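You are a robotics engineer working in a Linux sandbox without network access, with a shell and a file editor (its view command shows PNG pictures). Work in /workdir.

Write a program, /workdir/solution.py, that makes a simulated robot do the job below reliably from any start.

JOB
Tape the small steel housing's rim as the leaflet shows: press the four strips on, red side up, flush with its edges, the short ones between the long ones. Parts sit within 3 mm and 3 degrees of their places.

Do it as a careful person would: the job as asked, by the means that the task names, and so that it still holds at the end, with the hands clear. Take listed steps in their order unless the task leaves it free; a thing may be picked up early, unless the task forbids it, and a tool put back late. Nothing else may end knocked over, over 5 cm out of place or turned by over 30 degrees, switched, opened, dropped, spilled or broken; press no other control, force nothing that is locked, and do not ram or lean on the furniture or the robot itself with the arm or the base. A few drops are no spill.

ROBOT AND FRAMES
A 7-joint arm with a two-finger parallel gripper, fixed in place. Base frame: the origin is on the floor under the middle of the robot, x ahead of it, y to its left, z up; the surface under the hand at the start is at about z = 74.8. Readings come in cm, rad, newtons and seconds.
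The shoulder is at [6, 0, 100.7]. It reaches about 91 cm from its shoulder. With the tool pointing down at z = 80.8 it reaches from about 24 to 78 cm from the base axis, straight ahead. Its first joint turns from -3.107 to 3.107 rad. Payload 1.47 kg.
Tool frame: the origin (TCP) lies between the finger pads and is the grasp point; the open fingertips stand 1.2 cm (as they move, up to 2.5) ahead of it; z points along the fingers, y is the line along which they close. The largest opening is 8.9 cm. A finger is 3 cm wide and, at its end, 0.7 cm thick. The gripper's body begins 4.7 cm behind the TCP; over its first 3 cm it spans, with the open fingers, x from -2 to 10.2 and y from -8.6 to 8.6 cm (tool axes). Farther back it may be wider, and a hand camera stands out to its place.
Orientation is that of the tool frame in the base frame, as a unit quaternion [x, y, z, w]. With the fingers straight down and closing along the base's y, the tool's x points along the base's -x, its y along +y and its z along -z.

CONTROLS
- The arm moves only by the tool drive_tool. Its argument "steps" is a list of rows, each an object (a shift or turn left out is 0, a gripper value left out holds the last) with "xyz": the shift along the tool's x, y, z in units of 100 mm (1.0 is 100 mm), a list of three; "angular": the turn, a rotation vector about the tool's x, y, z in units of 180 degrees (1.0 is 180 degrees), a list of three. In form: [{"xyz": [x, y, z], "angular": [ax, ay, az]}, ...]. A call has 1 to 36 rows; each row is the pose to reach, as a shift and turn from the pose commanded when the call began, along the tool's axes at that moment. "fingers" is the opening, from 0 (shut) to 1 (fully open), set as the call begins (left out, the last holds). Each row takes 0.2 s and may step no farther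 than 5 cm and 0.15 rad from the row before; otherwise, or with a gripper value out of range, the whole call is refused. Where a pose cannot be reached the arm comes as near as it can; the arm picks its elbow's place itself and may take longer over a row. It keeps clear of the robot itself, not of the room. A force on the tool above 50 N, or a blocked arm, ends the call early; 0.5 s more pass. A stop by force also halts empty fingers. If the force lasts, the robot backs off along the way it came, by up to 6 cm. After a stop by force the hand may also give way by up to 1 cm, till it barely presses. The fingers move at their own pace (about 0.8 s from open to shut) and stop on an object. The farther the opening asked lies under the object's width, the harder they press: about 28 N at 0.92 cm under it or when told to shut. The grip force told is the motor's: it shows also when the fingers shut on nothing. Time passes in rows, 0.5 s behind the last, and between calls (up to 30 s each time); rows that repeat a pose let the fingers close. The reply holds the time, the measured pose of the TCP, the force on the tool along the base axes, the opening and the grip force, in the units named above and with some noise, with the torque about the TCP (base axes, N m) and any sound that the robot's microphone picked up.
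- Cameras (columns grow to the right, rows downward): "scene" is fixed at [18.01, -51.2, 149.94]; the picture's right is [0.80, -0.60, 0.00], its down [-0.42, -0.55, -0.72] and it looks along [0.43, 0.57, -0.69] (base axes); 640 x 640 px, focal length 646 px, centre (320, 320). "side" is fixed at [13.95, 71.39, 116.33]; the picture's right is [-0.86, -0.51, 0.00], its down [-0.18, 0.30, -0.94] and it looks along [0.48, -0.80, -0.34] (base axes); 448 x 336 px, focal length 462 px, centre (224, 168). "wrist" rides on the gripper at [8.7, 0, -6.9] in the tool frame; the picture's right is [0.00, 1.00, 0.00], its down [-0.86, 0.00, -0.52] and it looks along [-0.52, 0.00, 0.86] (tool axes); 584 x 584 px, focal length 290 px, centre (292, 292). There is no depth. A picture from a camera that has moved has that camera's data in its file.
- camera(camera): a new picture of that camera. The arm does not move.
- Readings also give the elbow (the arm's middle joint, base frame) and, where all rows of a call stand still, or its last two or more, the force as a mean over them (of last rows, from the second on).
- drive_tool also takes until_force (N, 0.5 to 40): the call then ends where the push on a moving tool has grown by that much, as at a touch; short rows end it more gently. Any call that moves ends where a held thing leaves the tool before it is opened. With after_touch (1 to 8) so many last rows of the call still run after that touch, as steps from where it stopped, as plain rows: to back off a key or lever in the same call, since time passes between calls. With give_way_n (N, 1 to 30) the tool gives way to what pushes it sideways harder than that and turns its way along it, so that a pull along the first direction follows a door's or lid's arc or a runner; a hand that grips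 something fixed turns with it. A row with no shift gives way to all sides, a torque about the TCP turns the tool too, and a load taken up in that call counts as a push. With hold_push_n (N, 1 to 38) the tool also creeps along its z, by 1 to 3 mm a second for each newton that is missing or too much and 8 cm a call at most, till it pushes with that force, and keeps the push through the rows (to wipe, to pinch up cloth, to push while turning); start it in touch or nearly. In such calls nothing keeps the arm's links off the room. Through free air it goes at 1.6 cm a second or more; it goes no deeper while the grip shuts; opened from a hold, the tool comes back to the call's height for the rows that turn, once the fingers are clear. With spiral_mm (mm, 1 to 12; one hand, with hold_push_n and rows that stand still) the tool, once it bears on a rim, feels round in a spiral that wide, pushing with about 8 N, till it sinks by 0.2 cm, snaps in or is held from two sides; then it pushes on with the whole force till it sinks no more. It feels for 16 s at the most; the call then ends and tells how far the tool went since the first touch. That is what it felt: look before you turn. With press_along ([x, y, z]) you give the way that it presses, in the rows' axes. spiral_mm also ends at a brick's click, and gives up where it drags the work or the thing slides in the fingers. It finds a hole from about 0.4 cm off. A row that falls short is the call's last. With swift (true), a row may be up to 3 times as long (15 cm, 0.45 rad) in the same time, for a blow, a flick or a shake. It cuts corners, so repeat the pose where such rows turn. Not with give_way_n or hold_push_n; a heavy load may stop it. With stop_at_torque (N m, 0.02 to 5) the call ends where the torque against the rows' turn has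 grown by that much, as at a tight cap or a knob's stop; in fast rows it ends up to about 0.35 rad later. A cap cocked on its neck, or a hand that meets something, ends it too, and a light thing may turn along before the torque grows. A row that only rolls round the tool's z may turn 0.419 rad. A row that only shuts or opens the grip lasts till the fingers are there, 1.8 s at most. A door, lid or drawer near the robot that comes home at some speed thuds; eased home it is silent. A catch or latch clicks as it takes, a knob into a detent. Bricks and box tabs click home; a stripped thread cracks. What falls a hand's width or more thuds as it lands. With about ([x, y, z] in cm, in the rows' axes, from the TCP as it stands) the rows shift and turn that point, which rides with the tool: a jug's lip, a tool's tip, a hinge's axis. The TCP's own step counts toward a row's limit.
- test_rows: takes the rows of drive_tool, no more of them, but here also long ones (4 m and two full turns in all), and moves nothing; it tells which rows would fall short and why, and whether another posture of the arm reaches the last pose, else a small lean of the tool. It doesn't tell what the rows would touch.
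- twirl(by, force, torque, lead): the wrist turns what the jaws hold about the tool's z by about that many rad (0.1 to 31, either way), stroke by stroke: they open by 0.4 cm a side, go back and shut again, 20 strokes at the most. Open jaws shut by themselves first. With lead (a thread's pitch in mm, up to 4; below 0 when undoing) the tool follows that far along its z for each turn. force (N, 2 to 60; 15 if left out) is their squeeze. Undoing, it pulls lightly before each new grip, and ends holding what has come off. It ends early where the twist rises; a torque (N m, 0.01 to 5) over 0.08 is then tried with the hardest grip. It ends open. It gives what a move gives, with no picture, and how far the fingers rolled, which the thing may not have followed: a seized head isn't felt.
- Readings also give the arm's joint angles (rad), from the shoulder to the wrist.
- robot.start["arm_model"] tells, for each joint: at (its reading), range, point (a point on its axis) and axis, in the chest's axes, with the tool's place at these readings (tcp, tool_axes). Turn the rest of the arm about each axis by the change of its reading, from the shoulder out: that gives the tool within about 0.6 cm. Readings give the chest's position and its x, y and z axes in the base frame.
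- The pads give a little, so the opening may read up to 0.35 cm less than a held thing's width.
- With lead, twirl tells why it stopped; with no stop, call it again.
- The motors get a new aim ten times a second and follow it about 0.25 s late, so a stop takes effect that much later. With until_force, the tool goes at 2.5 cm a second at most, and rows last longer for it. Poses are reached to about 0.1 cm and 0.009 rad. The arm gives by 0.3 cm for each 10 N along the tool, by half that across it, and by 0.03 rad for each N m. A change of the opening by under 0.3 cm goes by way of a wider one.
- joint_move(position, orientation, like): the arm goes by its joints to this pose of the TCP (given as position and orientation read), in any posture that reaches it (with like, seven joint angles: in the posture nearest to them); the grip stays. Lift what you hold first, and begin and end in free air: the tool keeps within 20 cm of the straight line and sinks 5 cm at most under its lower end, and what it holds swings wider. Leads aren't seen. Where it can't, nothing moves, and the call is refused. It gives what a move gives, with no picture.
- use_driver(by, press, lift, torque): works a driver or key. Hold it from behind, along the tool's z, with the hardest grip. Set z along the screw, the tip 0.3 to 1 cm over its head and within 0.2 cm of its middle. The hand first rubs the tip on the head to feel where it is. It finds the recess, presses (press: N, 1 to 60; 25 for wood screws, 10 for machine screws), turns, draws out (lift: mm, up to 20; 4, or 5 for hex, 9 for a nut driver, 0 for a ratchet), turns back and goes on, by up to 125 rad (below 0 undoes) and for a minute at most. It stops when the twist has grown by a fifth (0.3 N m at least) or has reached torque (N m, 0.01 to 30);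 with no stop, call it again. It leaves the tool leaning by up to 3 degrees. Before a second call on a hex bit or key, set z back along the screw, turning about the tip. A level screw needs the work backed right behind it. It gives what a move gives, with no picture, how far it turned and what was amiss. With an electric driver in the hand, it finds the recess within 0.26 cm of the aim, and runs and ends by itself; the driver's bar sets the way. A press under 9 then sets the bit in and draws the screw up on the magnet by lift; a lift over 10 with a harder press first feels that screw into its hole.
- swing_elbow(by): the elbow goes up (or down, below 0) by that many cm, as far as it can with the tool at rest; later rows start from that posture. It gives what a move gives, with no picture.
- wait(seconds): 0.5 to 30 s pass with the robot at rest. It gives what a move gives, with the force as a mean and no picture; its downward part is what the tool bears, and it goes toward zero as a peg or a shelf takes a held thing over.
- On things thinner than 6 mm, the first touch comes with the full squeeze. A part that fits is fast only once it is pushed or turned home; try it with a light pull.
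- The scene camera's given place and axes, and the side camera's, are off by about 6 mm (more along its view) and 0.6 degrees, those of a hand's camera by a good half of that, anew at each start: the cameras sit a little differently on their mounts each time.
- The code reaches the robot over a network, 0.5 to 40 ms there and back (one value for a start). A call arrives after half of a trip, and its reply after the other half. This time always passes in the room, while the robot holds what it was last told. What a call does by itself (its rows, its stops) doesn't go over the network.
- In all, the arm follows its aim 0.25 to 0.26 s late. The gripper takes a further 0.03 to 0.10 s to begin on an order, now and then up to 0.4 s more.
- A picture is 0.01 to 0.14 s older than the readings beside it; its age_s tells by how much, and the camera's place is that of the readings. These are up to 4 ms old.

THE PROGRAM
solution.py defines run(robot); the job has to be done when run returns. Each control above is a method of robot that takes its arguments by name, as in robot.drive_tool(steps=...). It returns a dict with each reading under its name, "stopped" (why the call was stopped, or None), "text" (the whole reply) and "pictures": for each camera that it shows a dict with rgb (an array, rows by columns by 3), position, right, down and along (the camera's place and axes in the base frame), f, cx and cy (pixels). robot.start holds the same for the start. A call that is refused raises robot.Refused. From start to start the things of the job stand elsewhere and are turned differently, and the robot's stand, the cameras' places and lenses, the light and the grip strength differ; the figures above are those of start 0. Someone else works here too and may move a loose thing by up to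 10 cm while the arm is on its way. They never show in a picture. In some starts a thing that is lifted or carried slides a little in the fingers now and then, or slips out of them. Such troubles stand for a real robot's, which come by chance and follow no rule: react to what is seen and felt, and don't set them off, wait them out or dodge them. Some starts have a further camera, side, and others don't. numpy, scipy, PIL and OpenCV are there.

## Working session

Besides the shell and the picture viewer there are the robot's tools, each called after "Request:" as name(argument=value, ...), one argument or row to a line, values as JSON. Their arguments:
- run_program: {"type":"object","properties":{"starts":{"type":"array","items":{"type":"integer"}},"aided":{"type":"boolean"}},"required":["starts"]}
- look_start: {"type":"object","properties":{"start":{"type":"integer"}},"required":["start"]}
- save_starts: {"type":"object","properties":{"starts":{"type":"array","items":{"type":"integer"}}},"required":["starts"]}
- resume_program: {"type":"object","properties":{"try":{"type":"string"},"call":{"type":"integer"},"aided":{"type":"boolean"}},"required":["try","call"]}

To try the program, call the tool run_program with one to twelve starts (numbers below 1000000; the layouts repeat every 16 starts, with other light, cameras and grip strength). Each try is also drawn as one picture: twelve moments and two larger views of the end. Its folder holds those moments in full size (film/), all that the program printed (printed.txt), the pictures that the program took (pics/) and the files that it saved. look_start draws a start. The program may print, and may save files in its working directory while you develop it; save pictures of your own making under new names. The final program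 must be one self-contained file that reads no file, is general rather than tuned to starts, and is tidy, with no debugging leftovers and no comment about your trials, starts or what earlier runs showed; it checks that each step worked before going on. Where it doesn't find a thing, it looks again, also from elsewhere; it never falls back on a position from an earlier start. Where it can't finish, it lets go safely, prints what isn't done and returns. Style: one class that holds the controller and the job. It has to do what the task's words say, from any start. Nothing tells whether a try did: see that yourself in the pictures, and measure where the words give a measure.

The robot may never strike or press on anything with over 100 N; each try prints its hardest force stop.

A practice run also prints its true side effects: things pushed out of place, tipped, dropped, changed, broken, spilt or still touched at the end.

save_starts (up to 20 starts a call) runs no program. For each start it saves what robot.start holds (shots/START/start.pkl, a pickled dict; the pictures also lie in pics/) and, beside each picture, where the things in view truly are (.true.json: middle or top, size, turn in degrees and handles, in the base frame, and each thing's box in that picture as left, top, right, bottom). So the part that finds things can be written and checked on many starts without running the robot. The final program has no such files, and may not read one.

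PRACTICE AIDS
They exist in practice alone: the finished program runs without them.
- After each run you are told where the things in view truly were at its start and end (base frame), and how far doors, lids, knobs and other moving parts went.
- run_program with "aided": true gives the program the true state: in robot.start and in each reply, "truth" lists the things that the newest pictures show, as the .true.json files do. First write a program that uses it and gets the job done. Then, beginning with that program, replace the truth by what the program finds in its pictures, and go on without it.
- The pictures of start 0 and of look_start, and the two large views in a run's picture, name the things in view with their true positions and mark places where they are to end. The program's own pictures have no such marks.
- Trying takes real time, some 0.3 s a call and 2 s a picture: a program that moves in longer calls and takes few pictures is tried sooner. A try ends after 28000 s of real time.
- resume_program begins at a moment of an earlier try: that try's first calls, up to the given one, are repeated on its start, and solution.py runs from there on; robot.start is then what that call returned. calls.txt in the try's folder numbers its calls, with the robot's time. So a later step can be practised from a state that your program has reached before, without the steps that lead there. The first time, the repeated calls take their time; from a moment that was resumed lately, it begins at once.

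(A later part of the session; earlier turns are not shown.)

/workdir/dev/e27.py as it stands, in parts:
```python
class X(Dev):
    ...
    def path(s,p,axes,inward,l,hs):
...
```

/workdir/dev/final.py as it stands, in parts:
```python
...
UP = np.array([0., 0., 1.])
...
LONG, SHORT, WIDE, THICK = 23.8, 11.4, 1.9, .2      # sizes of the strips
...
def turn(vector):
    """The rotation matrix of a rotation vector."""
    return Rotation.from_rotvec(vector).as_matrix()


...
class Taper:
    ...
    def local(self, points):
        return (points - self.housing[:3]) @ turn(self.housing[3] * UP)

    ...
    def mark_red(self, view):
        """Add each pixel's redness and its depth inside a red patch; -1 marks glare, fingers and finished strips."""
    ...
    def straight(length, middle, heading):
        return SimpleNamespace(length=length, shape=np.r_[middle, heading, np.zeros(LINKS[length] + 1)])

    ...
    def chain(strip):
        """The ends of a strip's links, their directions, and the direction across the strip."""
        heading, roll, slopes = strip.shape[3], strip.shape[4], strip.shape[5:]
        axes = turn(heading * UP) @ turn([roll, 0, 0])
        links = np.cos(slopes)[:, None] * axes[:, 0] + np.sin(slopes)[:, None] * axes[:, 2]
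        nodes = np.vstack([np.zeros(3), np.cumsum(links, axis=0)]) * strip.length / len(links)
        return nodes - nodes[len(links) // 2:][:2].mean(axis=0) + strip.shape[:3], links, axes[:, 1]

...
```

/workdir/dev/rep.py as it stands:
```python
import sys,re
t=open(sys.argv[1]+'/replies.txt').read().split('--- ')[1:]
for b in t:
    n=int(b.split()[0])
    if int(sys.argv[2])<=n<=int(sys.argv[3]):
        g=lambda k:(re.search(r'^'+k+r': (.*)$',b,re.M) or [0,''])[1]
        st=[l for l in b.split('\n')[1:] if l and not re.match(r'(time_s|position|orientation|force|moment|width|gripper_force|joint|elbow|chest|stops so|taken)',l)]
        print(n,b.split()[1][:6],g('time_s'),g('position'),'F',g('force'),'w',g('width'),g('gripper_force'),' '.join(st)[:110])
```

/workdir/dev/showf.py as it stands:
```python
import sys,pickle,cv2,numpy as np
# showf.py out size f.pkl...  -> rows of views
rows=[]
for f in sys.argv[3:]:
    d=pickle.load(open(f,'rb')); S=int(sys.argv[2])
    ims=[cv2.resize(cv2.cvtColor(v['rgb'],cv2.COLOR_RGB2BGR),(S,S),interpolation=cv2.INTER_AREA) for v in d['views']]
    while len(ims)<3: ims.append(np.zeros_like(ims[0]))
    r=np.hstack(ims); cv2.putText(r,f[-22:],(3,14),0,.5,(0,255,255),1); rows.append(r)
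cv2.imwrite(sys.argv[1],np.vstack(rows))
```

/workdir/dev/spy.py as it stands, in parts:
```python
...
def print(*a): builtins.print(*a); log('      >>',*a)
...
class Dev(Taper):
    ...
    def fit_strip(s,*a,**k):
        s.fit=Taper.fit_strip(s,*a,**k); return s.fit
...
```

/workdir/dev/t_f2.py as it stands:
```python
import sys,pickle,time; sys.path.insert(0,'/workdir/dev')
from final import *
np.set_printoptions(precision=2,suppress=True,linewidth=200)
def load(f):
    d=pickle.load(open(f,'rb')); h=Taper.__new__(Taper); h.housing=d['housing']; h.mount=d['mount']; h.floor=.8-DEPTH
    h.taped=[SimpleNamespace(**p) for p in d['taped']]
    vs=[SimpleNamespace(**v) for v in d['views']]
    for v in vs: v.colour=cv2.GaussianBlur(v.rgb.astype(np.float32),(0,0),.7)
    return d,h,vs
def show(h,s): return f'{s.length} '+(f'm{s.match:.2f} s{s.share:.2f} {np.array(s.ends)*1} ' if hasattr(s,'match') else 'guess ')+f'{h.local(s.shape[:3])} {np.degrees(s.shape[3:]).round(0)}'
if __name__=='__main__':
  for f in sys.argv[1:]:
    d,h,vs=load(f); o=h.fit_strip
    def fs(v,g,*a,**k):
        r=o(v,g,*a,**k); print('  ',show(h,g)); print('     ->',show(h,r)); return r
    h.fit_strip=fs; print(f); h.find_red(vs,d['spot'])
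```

```bash
cd /workdir; ls runs/085_start123/*.pkl; python dev/rep.py runs/085_start123 56 94 | cut -c1-130; cat > dev/t_i.py <<'EOF'
import sys; sys.path.insert(0,'/workdir/dev')
from t_f2 import *
for f in sys.argv[1:]:
    d,h,vs=load(f); c=d['spot']; L=LONG if abs(h.local(c)[1])>3 else SHORT; hd=h.housing[3]+(0 if L==LONG else np.pi/2)
    h.taped=[p for p in h.taped if np.linalg.norm(p.centre-c)>2]
    for v in vs: h.mark_red(v)
    s=h.fit_strip(vs,h.straight(L,c+THICK*UP,hd),(.6,.4,.25,.15)); n=(h.chain(s)[0]-c)@turn(hd*UP)
    print(f[5:],n[:,2],round(s.match,2))
EOF
python dev/t_i.py runs/085_start123/i_*.pkl; python dev/showf.py /tmp/m.png 584 runs/085_start123/i_098.pkl
```

```text
runs/085_start123/f_033.pkl
runs/085_start123/f_104.pkl
runs/085_start123/f_123.pkl
runs/085_start123/f_213.pkl
runs/085_start123/f_281.pkl
runs/085_start123/i_055.pkl
runs/085_start123/i_098.pkl
runs/085_start123/i_163.pkl
runs/085_start123/i_207.pkl
runs/085_start123/i_241.pkl
runs/085_start123/i_275.pkl
runs/085_start123/i_301.pkl
runs/085_start123/i_335.pkl
56 drive_ 97.3 [44.63, -2.33, 103.5] F [0.2, -0.5, 0.2] w 0.54 0.2 mean force: [0.01, 0.31, 0.04]
57 drive_ 99.2 [50.49, 0.19, 87.52] F [0.3, 0.3, 1.1] w 0.54 0.1 
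58 drive_ 100.1 [50.3, 0.3, 86.42] F [0.8, 0.2, 0.0] w 0.54 0.0 
59 drive_ 101.1 [50.41, 0.23, 86.23] F [-0.2, -0.1, -0.6] w 0.54 0.0 
60 drive_ 102.6 [50.34, 0.2, 85.19] F [-0.9, -1.1, 3.5] w 0.6 0.8 
61 drive_ 104.6 [50.19, 0.14, 85.07] F [-4.7, -0.5, 18.5] w 0.0 7.8 mean force: [-5.76, -1.35, 17.25]
62 drive_ 105.8 [49.99, 0.17, 85.69] F [-0.4, -0.2, -0.7] w 0.48 0.0 stopped in row 2: the held thing left the tool; the commanded
63 drive_ 106.7 [50.21, 0.13, 86.64] F [0.8, 0.1, -0.5] w 0.48 0.0 
64 drive_ 107.8 [50.28, 3.64, 86.24] F [0.5, -0.4, 0.6] w 0.48 0.0 
65 drive_ 109.3 [50.41, 3.76, 85.16] F [-1.8, -0.3, 5.5] w 0.53 0.5 
66 drive_ 110.6 [50.45, 3.81, 85.12] F [-2.5, -0.4, 16.6] w 0.53 1.6 mean force: [-4.64, -1.09, 16.43]
67 drive_ 111.6 [50.06, 3.8, 85.6] F [-0.7, 0.0, 0.0] w 0.47 0.0 
68 drive_ 112.5 [50.42, 3.82, 86.73] F [-1.0, 0.0, 1.3] w 0.47 0.1 
69 drive_ 113.6 [50.39, 7.03, 86.32] F [-0.2, 0.3, 0.0] w 0.47 0.0 
70 drive_ 115.1 [50.28, 7.08, 84.93] F [0.7, -0.4, 1.1] w 0.47 0.1 
71 drive_ 116.5 [50.33, 7.06, 84.9] F [-2.6, -1.2, 17.7] w 0.55 2.2 mean force: [-4.67, -0.66, 15.71]
72 drive_ 117.4 [49.93, 7.06, 85.4] F [-0.3, -0.6, -0.5] w 0.49 0.0 
73 drive_ 118.3 [50.29, 7.06, 86.48] F [1.1, 1.1, 0.6] w 0.49 0.1 
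74 drive_ 119.4 [50.39, 10.5, 86.13] F [0.0, -1.0, 0.0] w 0.49 0.0 
75 drive_ 120.8 [50.3, 10.37, 85.01] F [0.4, 0.1, 0.0] w 0.49 0.0 
76 drive_ 122.1 [50.36, 10.45, 84.89] F [-3.2, -0.9, 18.3] w 0.56 2.3 mean force: [-4.03, -1.2, 15.04]
77 drive_ 123.0 [50.05, 10.33, 85.38] F [0.5, 1.2, -0.8] w 0.52 0.1 
78 drive_ 123.9 [50.29, 10.44, 86.51] F [0.9, 0.5, -0.8] w 0.52 0.0 
79 drive_ 125.7 [50.33, -3.06, 86.27] F [-0.8, -1.1, 0.1] w 0.52 0.1 
80 drive_ 127.2 [50.41, -3.13, 84.91] F [0.2, 0.0, 1.1] w 0.52 0.0 
81 drive_ 128.5 [50.43, -3.13, 84.88] F [-4.3, 0.0, 19.4] w 0.55 2.1 mean force: [-5.0, 0.55, 16.25]
82 drive_ 129.4 [50.1, -3.1, 85.51] F [0.7, -0.4, -0.5] w 0.51 0.1 
83 drive_ 130.3 [50.46, -3.11, 86.41] F [-0.2, 0.3, -0.3] w 0.51 0.0 
84 drive_ 131.5 [50.42, -6.6, 86.24] F [0.0, -0.5, -0.5] w 0.51 0.1 
85 drive_ 133.0 [50.31, -6.53, 84.91] F [-0.3, -0.9, 0.6] w 0.51 0.2 
86 drive_ 134.3 [50.36, -6.52, 84.87] F [-4.8, 1.5, 19.1] w 0.56 2.7 mean force: [-5.47, 1.15, 15.95]
87 drive_ 135.2 [49.81, -6.53, 85.53] F [-1.3, 0.9, -0.5] w 0.47 0.0 
88 drive_ 136.2 [50.48, -6.54, 86.44] F [0.1, 0.0, -0.1] w 0.47 0.1 
89 drive_ 137.3 [50.52, -10.01, 86.08] F [0.1, 0.4, 0.2] w 0.47 0.0 
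90 drive_ 138.6 [50.32, -9.87, 84.98] F [0.7, 0.2, -0.6] w 0.47 0.0 
91 drive_ 139.9 [50.4, -9.9, 84.86] F [-4.1, 0.2, 16.7] w 0.52 2.1 mean force: [-4.7, 0.6, 14.82]
92 drive_ 140.9 [50.11, -9.76, 85.53] F [0.2, 0.8, 0.0] w 0.51 0.1 
93 drive_ 142.4 [50.11, -9.77, 85.52] F [0.2, -0.9, 0.8] w 3.0 0.2 mean force: [0.02, -0.18, 0.01]
94 drive_ 143.7 [50.0, -9.77, 88.69] F [0.3, -0.2, -0.3] w 3.0 0.0 
085_start123/i_055.pkl [0.28 0.25 0.28 0.5  0.26 0.29 0.29 0.24] 1.0
085_start123/i_098.pkl [0.22 0.17 0.18 0.39 0.14 0.19 0.12 0.25] 1.0
085_start123/i_163.pkl [0.19 0.26 0.21 0.22 0.29 0.29 0.46 0.16] 1.0
085_start123/i_207.pkl [ 0.04  0.02 -0.   -0.01 -0.04 -0.02 -0.08  0.19] 1.0
085_start123/i_241.pkl [0.09 0.22 0.21 0.22 0.2  0.18] 1.0
085_start123/i_275.pkl [0.08 0.13 0.11 0.09 0.12 0.11] 1.0
085_start123/i_301.pkl [0.14 0.32 0.15 0.13 0.29 0.21] 1.0
085_start123/i_335.pkl [0.1  0.09 0.02 0.03 0.04 0.05] 1.0
```

View /tmp/m.png

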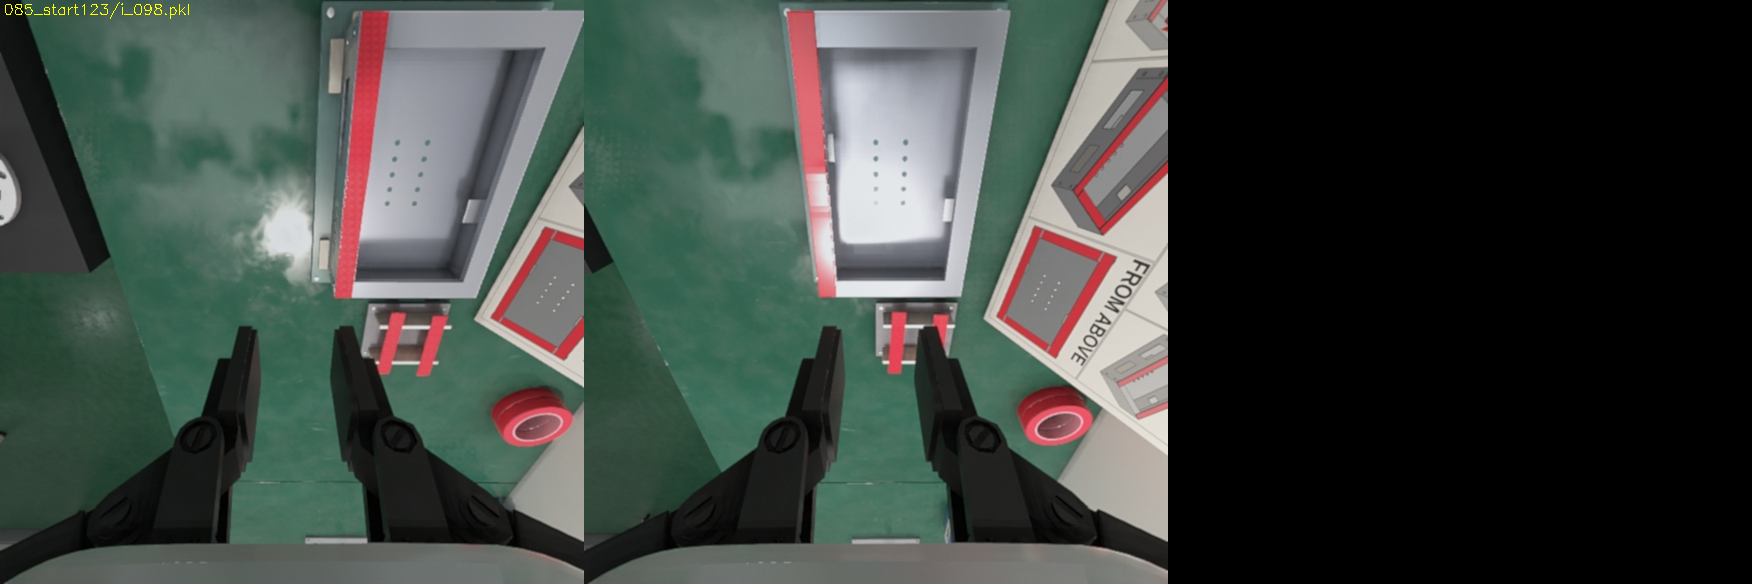

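```bash
cd /workdir; ls; ls dev | head -100; wc -l dev/final.py
```

```text
all_scene.png
all_wrist.png
dev
leaf.png
m.py
pics
runs
shots
solution.py
start0
v.png
core.py
core_v1.py
core_v2.py
core_v3.py
e1.py
e10.py
e11.py
e12.py
e13.py
e14.py
e15.py
e16.py
e17.py
e2.py
e20.py
e21.py
e22.py
e23.py
e24.py
e25.py
e26.py
e27.py
e28.py
e29.py
e3.py
e30.py
e31.py
e32.py
e33.py
e4.py
e5.py
e6.py
e7.py
e8.py
e9.py
final.py
final_v1.py
final_v2.py
geo.py
lib.py
mk.sh
mont.py
qs.py
rep.py
s2.py
showf.py
skip.py
spy.py
sum.py
t_cal.py
t_cal2.py
t_cal3.py
t_cal4.py
t_dbg.py
t_f2.py
t_fall.py
t_find.py
t_fit.py
t_i.py
t_off.py
t_res.py
t_res2.py
t_seg.py
t_spot.py
t_strip.py
t_trk.py
x1.py
x10.py
x11.py
x12.py
x13.py
x14.py
x2.py
x3.py
x4.py
x5.py
x6.py
x7.py
x8.py
x9.py
1169 dev/final.py
```

```bash
cd /workdir; sed -n 1,420p dev/final.py
```

```text
"""Tape the rim of the small steel housing: the two long foam strips, then the two short ones between them.

The hand camera finds the housing and the strips. Each strip is taken by its edges, laid on the rim, measured, and
pressed on from end to end once it lies flush. A strip that falls or lies askew is peeled up and laid again.
Lengths are in cm, angles in rad, forces in N. A heading is an angle about the vertical.
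"""
from types import SimpleNamespace

import cv2
import numpy as np
from scipy.ndimage import map_coordinates
from scipy.optimize import least_squares
from scipy.spatial.transform import Rotation

UP = np.array([0., 0., 1.])

# The work. The housing's frame is centred on its rim, with x along it and y away from the robot.
TABLE = 74.8                                        # rough height of the work surface
HALF, RIM = np.array([12., 8.]), 2.                 # half the housing's length and width; the width of its rim
DEPTH = 8.2                                         # from the rim down to the bench
LONG, SHORT, WIDE, THICK = 23.8, 11.4, 1.9, .2      # sizes of the strips
LINKS = {LONG: 7, SHORT: 5}                         # straight pieces that describe a bent strip
PLACES = (('near long strip', LONG, (0., -7.), 0.), ('far long strip', LONG, (0., 7.), 0.),
          ('left short strip', SHORT, (-11., 0.), np.pi / 2), ('right short strip', SHORT, (11., 0.), np.pi / 2))
FLUSH, FLAT = .27, .25                              # how far a strip may lie beside and above its place
ATTEMPTS = 30                                       # for each strip

# The robot. HAND and TIPS are points on the outside of the gripper, in the tool frame.
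SHOULDER = np.array([6., 0., 100.7])
TIP, PAD, SPAN = 2.5, 1.5, 8.9                      # fingertips ahead of the TCP; half a finger's width; full opening
HAND = np.array([(x, y, z) for xs, ys, zs in (
    ((-1.6, 0, 1.6), (-3.4, 3.4), (0, -2)), ((-1.8, 1.8), (-5, -3, 3, 5), (-2.5, -4.7)),
    ((-2.5, 0, 2.5), (-6.5, -3, 0, 3, 6.5), (-5.2, -8)), ((-5.5, 0, 5.5), (-6, 0, 6), (-10, -16, -22, -28)),
    ((5, 8, 10.4), (-2.8, 0, 2.8), (-4.7, -9))) for x in xs for y in ys for z in zs], float)
TIPS = np.array([(x, y, TIP) for x in (-PAD, 0, PAD) for y in (-2.3, -1, 1, 2.3)])

# Handling.
OPEN, SHUT, TIGHT = 3., 1.45, 1.2                   # openings to go round a strip, to grip it and to nip its end
DEEP = 1.4                                          # how far up the fingers a strip is gripped
OFFSET = 7.                                         # a strip gripped farther from its middle hangs too steeply to lay
STUB, SLACK = .8, 1.1                               # from a nip to the first bend; the shift that leaves an arch
LEAN, TILT = np.radians([15, 80])                   # of the hand, to nip an end and to turn a strip over
PRESS = 20.


def turn(vector):
    """The rotation matrix of a rotation vector."""
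    return Rotation.from_rotvec(vector).as_matrix()


def upright(heading, pitch=0.):
    """Tool axes with the fingers down and x along the heading, then pitched about the line on which they close."""
    x = np.array([np.cos(heading), np.sin(heading), 0.])
    return np.column_stack([x, np.cross(x, UP), -UP]) @ turn([0., pitch, 0.])


def wrap(angle):
    return (angle + np.pi) % (2 * np.pi) - np.pi


class Taper:
    """The controller and the job. A RuntimeError is trouble worth another attempt; a LookupError is a dead end."""

    def __init__(self, robot):
        self.robot = robot
        self.position = None
        self.note(robot.start)
        wrist = self.view(robot.start['pictures']['wrist'])
        self.lens, self.lens_axes = self.axes.T @ (wrist.eye - self.position), self.axes.T @ wrist.axes
        self.mount = np.zeros(6)                    # shift and turn of the hand camera from its stated place
        self.housing = None                         # x, y, z and heading of the rim
        self.floor = .8 - DEPTH                     # what the strip at hand lies over, from the rim
        self.carrying = False
        self.places = [SimpleNamespace(name=name, length=length, spot=spot, angle=angle, outline=None)
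                       for name, length, spot, angle in PLACES]
        self.taped = []
        self.blocked, self.nipped = [], []          # points where grips were blocked and where ends were nipped
        self.hints = {LONG: [], SHORT: []}          # where to look first
        self.racked = {LONG: [], SHORT: []}         # the strips as they were first seen

    # ---- The job

    def run(self):
        left = list(self.places)
        try:
            self.fingers(OPEN)
            self.find_housing()
            for place in self.places:
                try:
                    self.tape(place)
                    left.remove(place)
                except LookupError as trouble:
                    print(f'{place.name}: {trouble}')
                    self.let_go()
                    self.find_housing(self.housing[2])
            self.rise(15)
        except (RuntimeError, LookupError) as trouble:
            print(f'stopped: {trouble}')
            self.retire()
        print('not done: ' + ', '.join(place.name for place in left) if left else 'all four strips are on')

    def tape(self, place):
        """Lay a strip on its place, and press it until it lies flat."""
        self.lay(place)
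        try:
            for _ in range(3):
                try:
                    self.press(place)
                    if self.inspect(place)[1] < FLAT:
                        return
                    print(f'{place.name}: it does not lie flat; pressing again')
                except RuntimeError as trouble:
                    print(f'{place.name}: {trouble}; pressing again')
                    self.let_go()
            raise LookupError('it could not be pressed on')
        finally:
            self.taped.append(place)

    def lay(self, place):
        """Fetch a strip from wherever it lies, until one lies flush on the place."""
        hints = self.hints[place.length]
        for _ in range(ATTEMPTS):
            try:
                hold = self.pick(self.find_strip(place.length))
                if hold is None:
                    continue
                self.carry(hold, place)
                hints[-1] = place.centre, place.heading, 12 + .8 * place.length
                if self.inspect(place)[0] < FLUSH:
                    hints.pop()
                    return
                print(f'{place.name}: it is not flush with the rim; laying it again')
            except RuntimeError as trouble:
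                print(f'{place.name}: {trouble}; trying again')
                if self.carrying:
                    back = (self.before - self.position)[:2]
                    spot = self.position[:2] + back * min(1, 6 / (np.linalg.norm(back) + .01))
                    hints.append((np.r_[spot, self.housing[2] - 6], self.heading(self.axes), 34.))
                self.let_go()
        raise LookupError('too many attempts failed')

    def inspect(self, place):
        """How far the strip lies beside its place, and how far it stands up from the rim."""
        views = self.look(place.centre, self.facing(place.heading), 8 + .85 * place.length, (-.2, .2))
        for view in views:
            self.mark_red(view)
        if not self.track_housing(views, place):
            print('the housing is not where it was; looking for it again')
            self.find_housing(self.housing[2])
            return np.inf, np.inf
        strip = self.fit_strip(views, self.straight(place.length, place.centre + THICK * UP, place.heading),
                               (.6, .4, .25, .15))
        if strip.match < .7:
            return np.inf, np.inf
        points, tangents, outward = self.strip_outline(strip)
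        place.outline = np.array([points - self.housing[:3], tangents, outward]) @ turn(self.housing[3] * UP)
        nodes = (self.chain(strip)[0] - place.centre) @ turn(place.heading * UP)
        return np.hypot(abs(nodes[:, 1]).max(), (nodes[0, 0] + nodes[-1, 0]) / 2), nodes[:, 2].max() - THICK

    def press(self, place):
        """Press the strip on with the fingertips, piece by piece from its middle to either end."""
        axes = upright(self.facing(place.heading))
        count = LINKS[place.length]
        runs = (np.arange(count) - (count - 1) / 2) * place.length / count
        spots = [place.centre + run * axes[:, 0] + (TIP + THICK) * UP
                 for run in np.r_[runs[count // 2:], runs[count // 2 - 1::-1]]]
        self.fingers(.5)
        self.approach(spots[0] + 1.5 * UP, axes)
        for spot in spots:
            self.travel(spot + 1.3 * UP, axes)
            self.move(spot + .1 * UP, axes, step=.4)
            for _ in range(4):
                self.command(self.robot.drive_tool, steps=[{}] * 4, hold_push_n=PRESS, give_way_n=2.)
                if self.reply['force'][2] > .8 * PRESS:
                    break
            else:
                raise RuntimeError('the fingers did not come to bear on the strip')
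            self.travel(self.position + 1.6 * UP)
        self.fingers(OPEN)

    def let_go(self):
        """Set down whatever is still held, and open the fingers."""
        if self.carrying and self.holding():
            self.move(np.r_[self.position[:2], self.housing[2] - DEPTH], step=.4, until_force=4.)
        self.release()

    def retire(self):
        """Let go and lift the hand off the work."""
        try:
            self.let_go()
            self.move(self.position + max(0, TABLE + 25 - self.position[2]) * UP, step=1., until_force=10.)
        except RuntimeError as trouble:
            print(f'the hand could not be lifted clear: {trouble}')

    # ---- Picking a strip up

    def pick(self, strip):
        """Take the strip and return how it is held, or only bring it into a better lie and return None."""
        arcs, spine = self.spine(strip)
        self.floor = -DEPTH + (.8 if self.local(spine)[:, 2].min() > .6 - DEPTH else .05)
        if strip.face[2] < .4:
            return self.topple(strip) if strip.face[2] > -.4 else self.turn_over(strip)
        for _ in range(4):
            grip = self.plan_grip(strip)
            if grip is None:
                return self.peel(strip)
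            hover = grip.position + (grip.depth + 1.5) * grip.up
            self.approach(hover, grip.axes, grip.up)
            self.touch(grip.position - grip.spare * grip.up - self.position, step=.15)
            if self.grip_depth(spine, self.position, self.axes) > max(.55, grip.depth - .35):
                break
            self.blocked.append(grip.point)
            self.travel(hover, step=1.)
        else:
            return self.peel(strip)
        if not self.shut(SHUT):
            raise RuntimeError('the fingers did not catch the strip')
        self.carrying = True
        local = (spine - self.position) @ self.axes
        inside = np.flatnonzero((abs(local[:, 0]) < PAD) & (local[:, 2] < TIP) & (local[:, 2] > -1.5))
        sign = np.sign(local[inside[-1], 0] - local[inside[0], 0])
        inside = inside[::int(sign)]
        if not self.among(strip, self.racked[strip.length], .3):
            self.draw(self.position + np.arange(0, .35 * strip.length, .1)[:, None] * UP)
        offset = sign * arcs[inside].mean()
        if abs(offset) > OFFSET:
            return self.unroll(strip.length, strip.length / 2 + abs(offset) - 2.5, 0., np.sign(offset))
        return SimpleNamespace(points=local[inside] * [1, 0, 1], arcs=sign * arcs[inside], length=strip.length,
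                               droop=.55)

    def plan_grip(self, strip):
        """The best grip across the strip's edges where there is room under it, or None."""
        arcs, spine = self.spine(strip)
        roll = strip.shape[4] * (abs(strip.shape[4]) > .15)
        plane = turn(strip.shape[3] * UP) @ turn([roll, 0, 0])
        bearing = np.arctan2(strip.shape[1], strip.shape[0])
        best = np.inf, None
        for flip in (0., np.pi):
            for pitch in np.radians([0, -10, 10, -20, 20, -30, 30]):
                axes = plane @ upright(flip, pitch)
                if abs(self.heading(axes) - bearing) > 2.5:
                    continue
                for arc, point in zip(arcs[10:-10:5], spine[10:-10:5]):
                    position = point - TIP * axes[:, 2] - (DEEP - PAD * abs(np.sin(pitch))) * plane[:, 2]
                    lift = max(0, -self.clearance(position, axes, TIPS))
                    position = position + lift * plane[:, 2]
                    depth = self.grip_depth(spine, position, axes)
                    cost = (4 * max(0, DEEP - .15 - depth) + 2.5 * abs(arc) / strip.length + abs(pitch)
                            + 3 * (abs(arc) > OFFSET - .3) + .03 * self.swing(axes)
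                            + self.tries(point, self.blocked, 1.2))
                    if (depth > .55 and cost < best[0] and self.reaches(position + 5 * UP, axes)
                            and self.clearance(position, axes) > .3):
                        best = cost, SimpleNamespace(position=position, axes=axes, up=plane[:, 2], depth=depth,
                                                     point=point, spare=min(.9, lift) * (self.local(point)[2] < -1))
        return best[1]

    @staticmethod
    def grip_depth(spine, position, axes):
        """How far up the pads the strip reaches."""
        local = (spine - position) @ axes
        depths = np.sort(TIP - local[(abs(local[:, 0]) < PAD) & (local[:, 2] > -1.5), 2])
        return depths[-8] if len(depths) >= 12 else 0.

    @staticmethod
    def tries(point, others, distance):
        return sum(np.linalg.norm(point - other) < distance for other in others)

    def peel(self, strip):
        """Peel a flat strip up by one end. A short one stays in the hand; a long one is left arched for a grip."""
        axes, forward, corner = self.take_end(strip)
        start, nip = (self.position, self.axes), self.corner(self.position, self.axes)
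        steps = self.arch_steps(strip.length)
        heights = np.arange(0, steps[0, 1], .06)[:, None]
        self.draw(self.position + heights * UP + self.peel_run(strip.length, heights) * forward)
        if strip.length == SHORT:
            along, runs = upright(self.heading(axes))[:, 0], np.array([-.3, .3])
            arc = (nip - corner - (SHORT / 2 - SHORT / LINKS[SHORT] + STUB) * forward) @ along
            points = self.corner(np.zeros(3), axes) + THICK * UP + runs[:, None] * along
            return SimpleNamespace(points=points @ axes, arcs=arc + runs, length=SHORT, droop=0.)
        self.follow([self.bent(start, nip + STUB * forward, forward, *(before + (after - before) * k / count))
                     for before, after, count in zip(steps, steps[1:], (6, 3, 6)) for k in range(1, count + 1)])
        self.touch(-.6 * UP)
        return self.release()

    @staticmethod
    def peel_run(length, height):
        """How far a nipped end moves inward as it rises, so that the strip is neither stretched nor pushed."""
        radius = .7 * length / LINKS[length]
        return .6 * (np.hypot(height, radius) - radius)

    def arch_steps(self, length):
        """Run, height and tilt of the nipped end: peeled up to the middle, then set down short of where it lay."""
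        height = .37 * length
        run = self.peel_run(length, height)
        return np.array([(run, height, 0), (run + .1, .9 * height, .65), (.7 * SLACK + .3 * run, .45 * height, .6),
                         (SLACK, .25, 0)])

    @staticmethod
    def bent(pose, joint, forward, run, height, tilt):
        """The pose, tilted about the strip's first bend and shifted."""
        swing = turn(tilt * np.cross(forward, UP))
        return joint + run * forward + height * UP + swing @ (pose[0] - joint), swing @ pose[1]

    def take_end(self, strip):
        """Nip one end; return the hand's axes, the way to the other end and the point that was aimed at."""
        position, axes, forward = self.plan_nip(strip)
        corner = self.corner(position, axes)
        self.nipped.append(corner)
        if not self.nip(position, axes):
            raise RuntimeError('the fingers did not catch the strip')
        self.carrying = True
        return axes, forward, corner

    def plan_nip(self, strip):
        """The end with the most room; an end that was nipped before counts as worse."""
        nodes, links, _ = self.chain(strip)
        flipped = strip.face[2] < 0
        steps = [(0, 0, 0)] if flipped else self.arch_steps(strip.length)[::1 if strip.length == LONG else 3]
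        best = np.inf, None
        for joint, inward in ((nodes[1], links[0]), (nodes[-2], -links[-1])):
            forward = upright(strip.shape[3])[:, 0]
            forward = forward * np.sign(forward @ inward)
            for sign in (-1,) if flipped else (-1, 1):
                heading = np.arctan2(sign * forward[1], sign * forward[0])
                axes = turn(-(.05 if flipped else LEAN) * np.cross(forward, UP)) @ upright(heading)
                position = joint - STUB * inward - THICK * UP - self.corner(np.zeros(3), axes)
                poses = [self.bent((position, axes), joint, forward, *step) for step in steps]
                room = min(self.clearance(*pose) for pose in poses)
                cost = (2 * abs(inward[2]) + max(0, 1.5 - room) + .1 * self.swing(axes)
                        + 6 * (abs(heading - np.arctan2(joint[1], joint[0])) > 2.5)
                        + 6 * (self.clearance(position, axes, TIPS) < -.5) + 3 * self.tries(joint, self.nipped, 3.))
                if cost < best[0] and room > .2 and all(self.reaches(*pose) for pose in poses):
                    best = cost, (position, axes, forward)
        if best[1] is None:
            raise LookupError('it lies where the fingers cannot get at it')
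        return best[1]

    def nip(self, position, axes):
        """Shut the fingertips on a flat strip's edges. On the rim, the opening tells the strip from the steel."""
        self.approach(position + 1.2 * UP, axes)
        self.settle(position + 1.2 * UP, axes, slack=.11)
        level = self.local(self.corner(position, axes))[2]
        if abs(level) > .5:
            if not self.touch(-2.4 * UP, step=.15):
                self.move(position - .3 * UP, axes)
            return self.shut(TIGHT, give_way_n=1.)
        position = position - level * UP
        for _ in range(6):
            self.move(position, axes, step=.1, until_force=3.)
            caught = self.shut(TIGHT, give_way_n=1.)
            if caught and self.reply['width'] < (WIDE + RIM) / 2:
                return True
            position[2] = self.position[2] + (.08 if caught else -.08)
            self.fingers(OPEN)
        return False

    def draw(self, path):
        """Lift along a path of short steps, slowly enough for the glue to let go, and never lift the housing."""
        for _ in range(len(path) // 30 + 10):
            ahead = path[abs(path[:, 2] - self.position[2]).argmin():][:37]
            if len(ahead) < 4:
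                return
            self.follow([(self.position + point - ahead[0], self.axes) for point in ahead[1:]], until_force=5.)
            if not self.holding():
                raise RuntimeError('the strip slipped out of the fingers')
            if self.reply['force'][2] < -4:
                break
        raise RuntimeError('the strip does not come off')

    def topple(self, strip):
        """Roll a strip that stands on edge down under the fingertips: red side up, unless its bend is in the way."""
        axes = upright(self.facing(self.station(strip, strip.length)[1]))
        bulge = (strip.shape[:3] - self.chain(strip)[0][[0, -1]].mean(axis=0)) @ axes[:, 1]
        way = axes[:, 1] * np.sign(bulge if abs(bulge) > .8 else -strip.face @ axes[:, 1])
        top = strip.shape[:3] + (WIDE / 2 + TIP) * UP
        if min(self.clearance(top + run * way - UP, axes) for run in (0, WIDE)) < .3 or not self.reaches(top, axes):
            raise LookupError('it stands on edge where the fingers cannot get at it')
        self.fingers(0.)
        self.approach(top + 1.2 * UP, axes)
        self.touch(-1.9 * UP)
        self.follow([(self.position + WIDE * (np.sin(angle) * way - (1 - np.cos(angle)) * UP), axes)
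                     for angle in np.linspace(.1, 1.2, 16)], until_force=12.)
        return self.release()

    def turn_over(self, strip):
        """Hang a strip that lies red side down from one end, and unroll it the other way."""
        forward = self.take_end(strip)[1]
        free = strip.length * (1 - 1 / LINKS[strip.length]) + STUB
        self.draw(self.position + np.arange(0, .85 * free, .07)[:, None] * (UP + .35 * forward))
        return self.unroll(strip.length, free, TILT, -1)

    def unroll(self, length, free, pitch, sign):
        """Lay a hanging strip out in front of the housing, drawing it along so that its end cannot fold under."""
        heading = self.facing(self.housing[3])
        axes, way = upright(heading, pitch), sign * upright(heading)[:, 0]
        middle = self.world([0., -HALF[1] - 12, -DEPTH])
        foot = middle - length / 2 * way - self.corner(np.zeros(3), axes)
        self.rise(free + 1)
        self.travel(np.r_[foot[:2], self.position[2]], upright(heading), step=2.)
        self.travel(foot + (free + 2) * UP, axes, step=1.5)
        self.hints[length][-1] = middle, heading, 12 + .8 * length
        self.follow([(foot + (free - 4.5) * share * way + (free - (free - 5.5) * share ** 2) * UP, axes)
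                     for share in np.linspace(0, 1, 24)], until_force=8.)
        return self.release()

    # ---- Laying a strip

    def carry(self, hold, place):
        """Bring the strip over its place and lower it on a curve, so that its hanging ends land where they belong."""
        position, axes, tail = self.plan_lay(hold, place)
        longer = hold.length / 2 + abs(hold.arcs.mean())
        hang = longer * np.interp(longer, (5.7, 10., 17.6), (.15, .6, .95))
        slack = min(2.6 * abs(hold.arcs.mean()), hang ** 2 / longer * .75)
        top = 1.
        if np.linalg.norm((position - self.position)[:2]) < 2.5 and self.swing(axes) < .15:
            top = np.clip((self.position[2] - position[2] - .7) / hang, .3, 1)
        else:
            self.rise(hang + 1.5)
            level = self.position[2]
            start = position + slack * tail + (hang + 1.5) * UP
```

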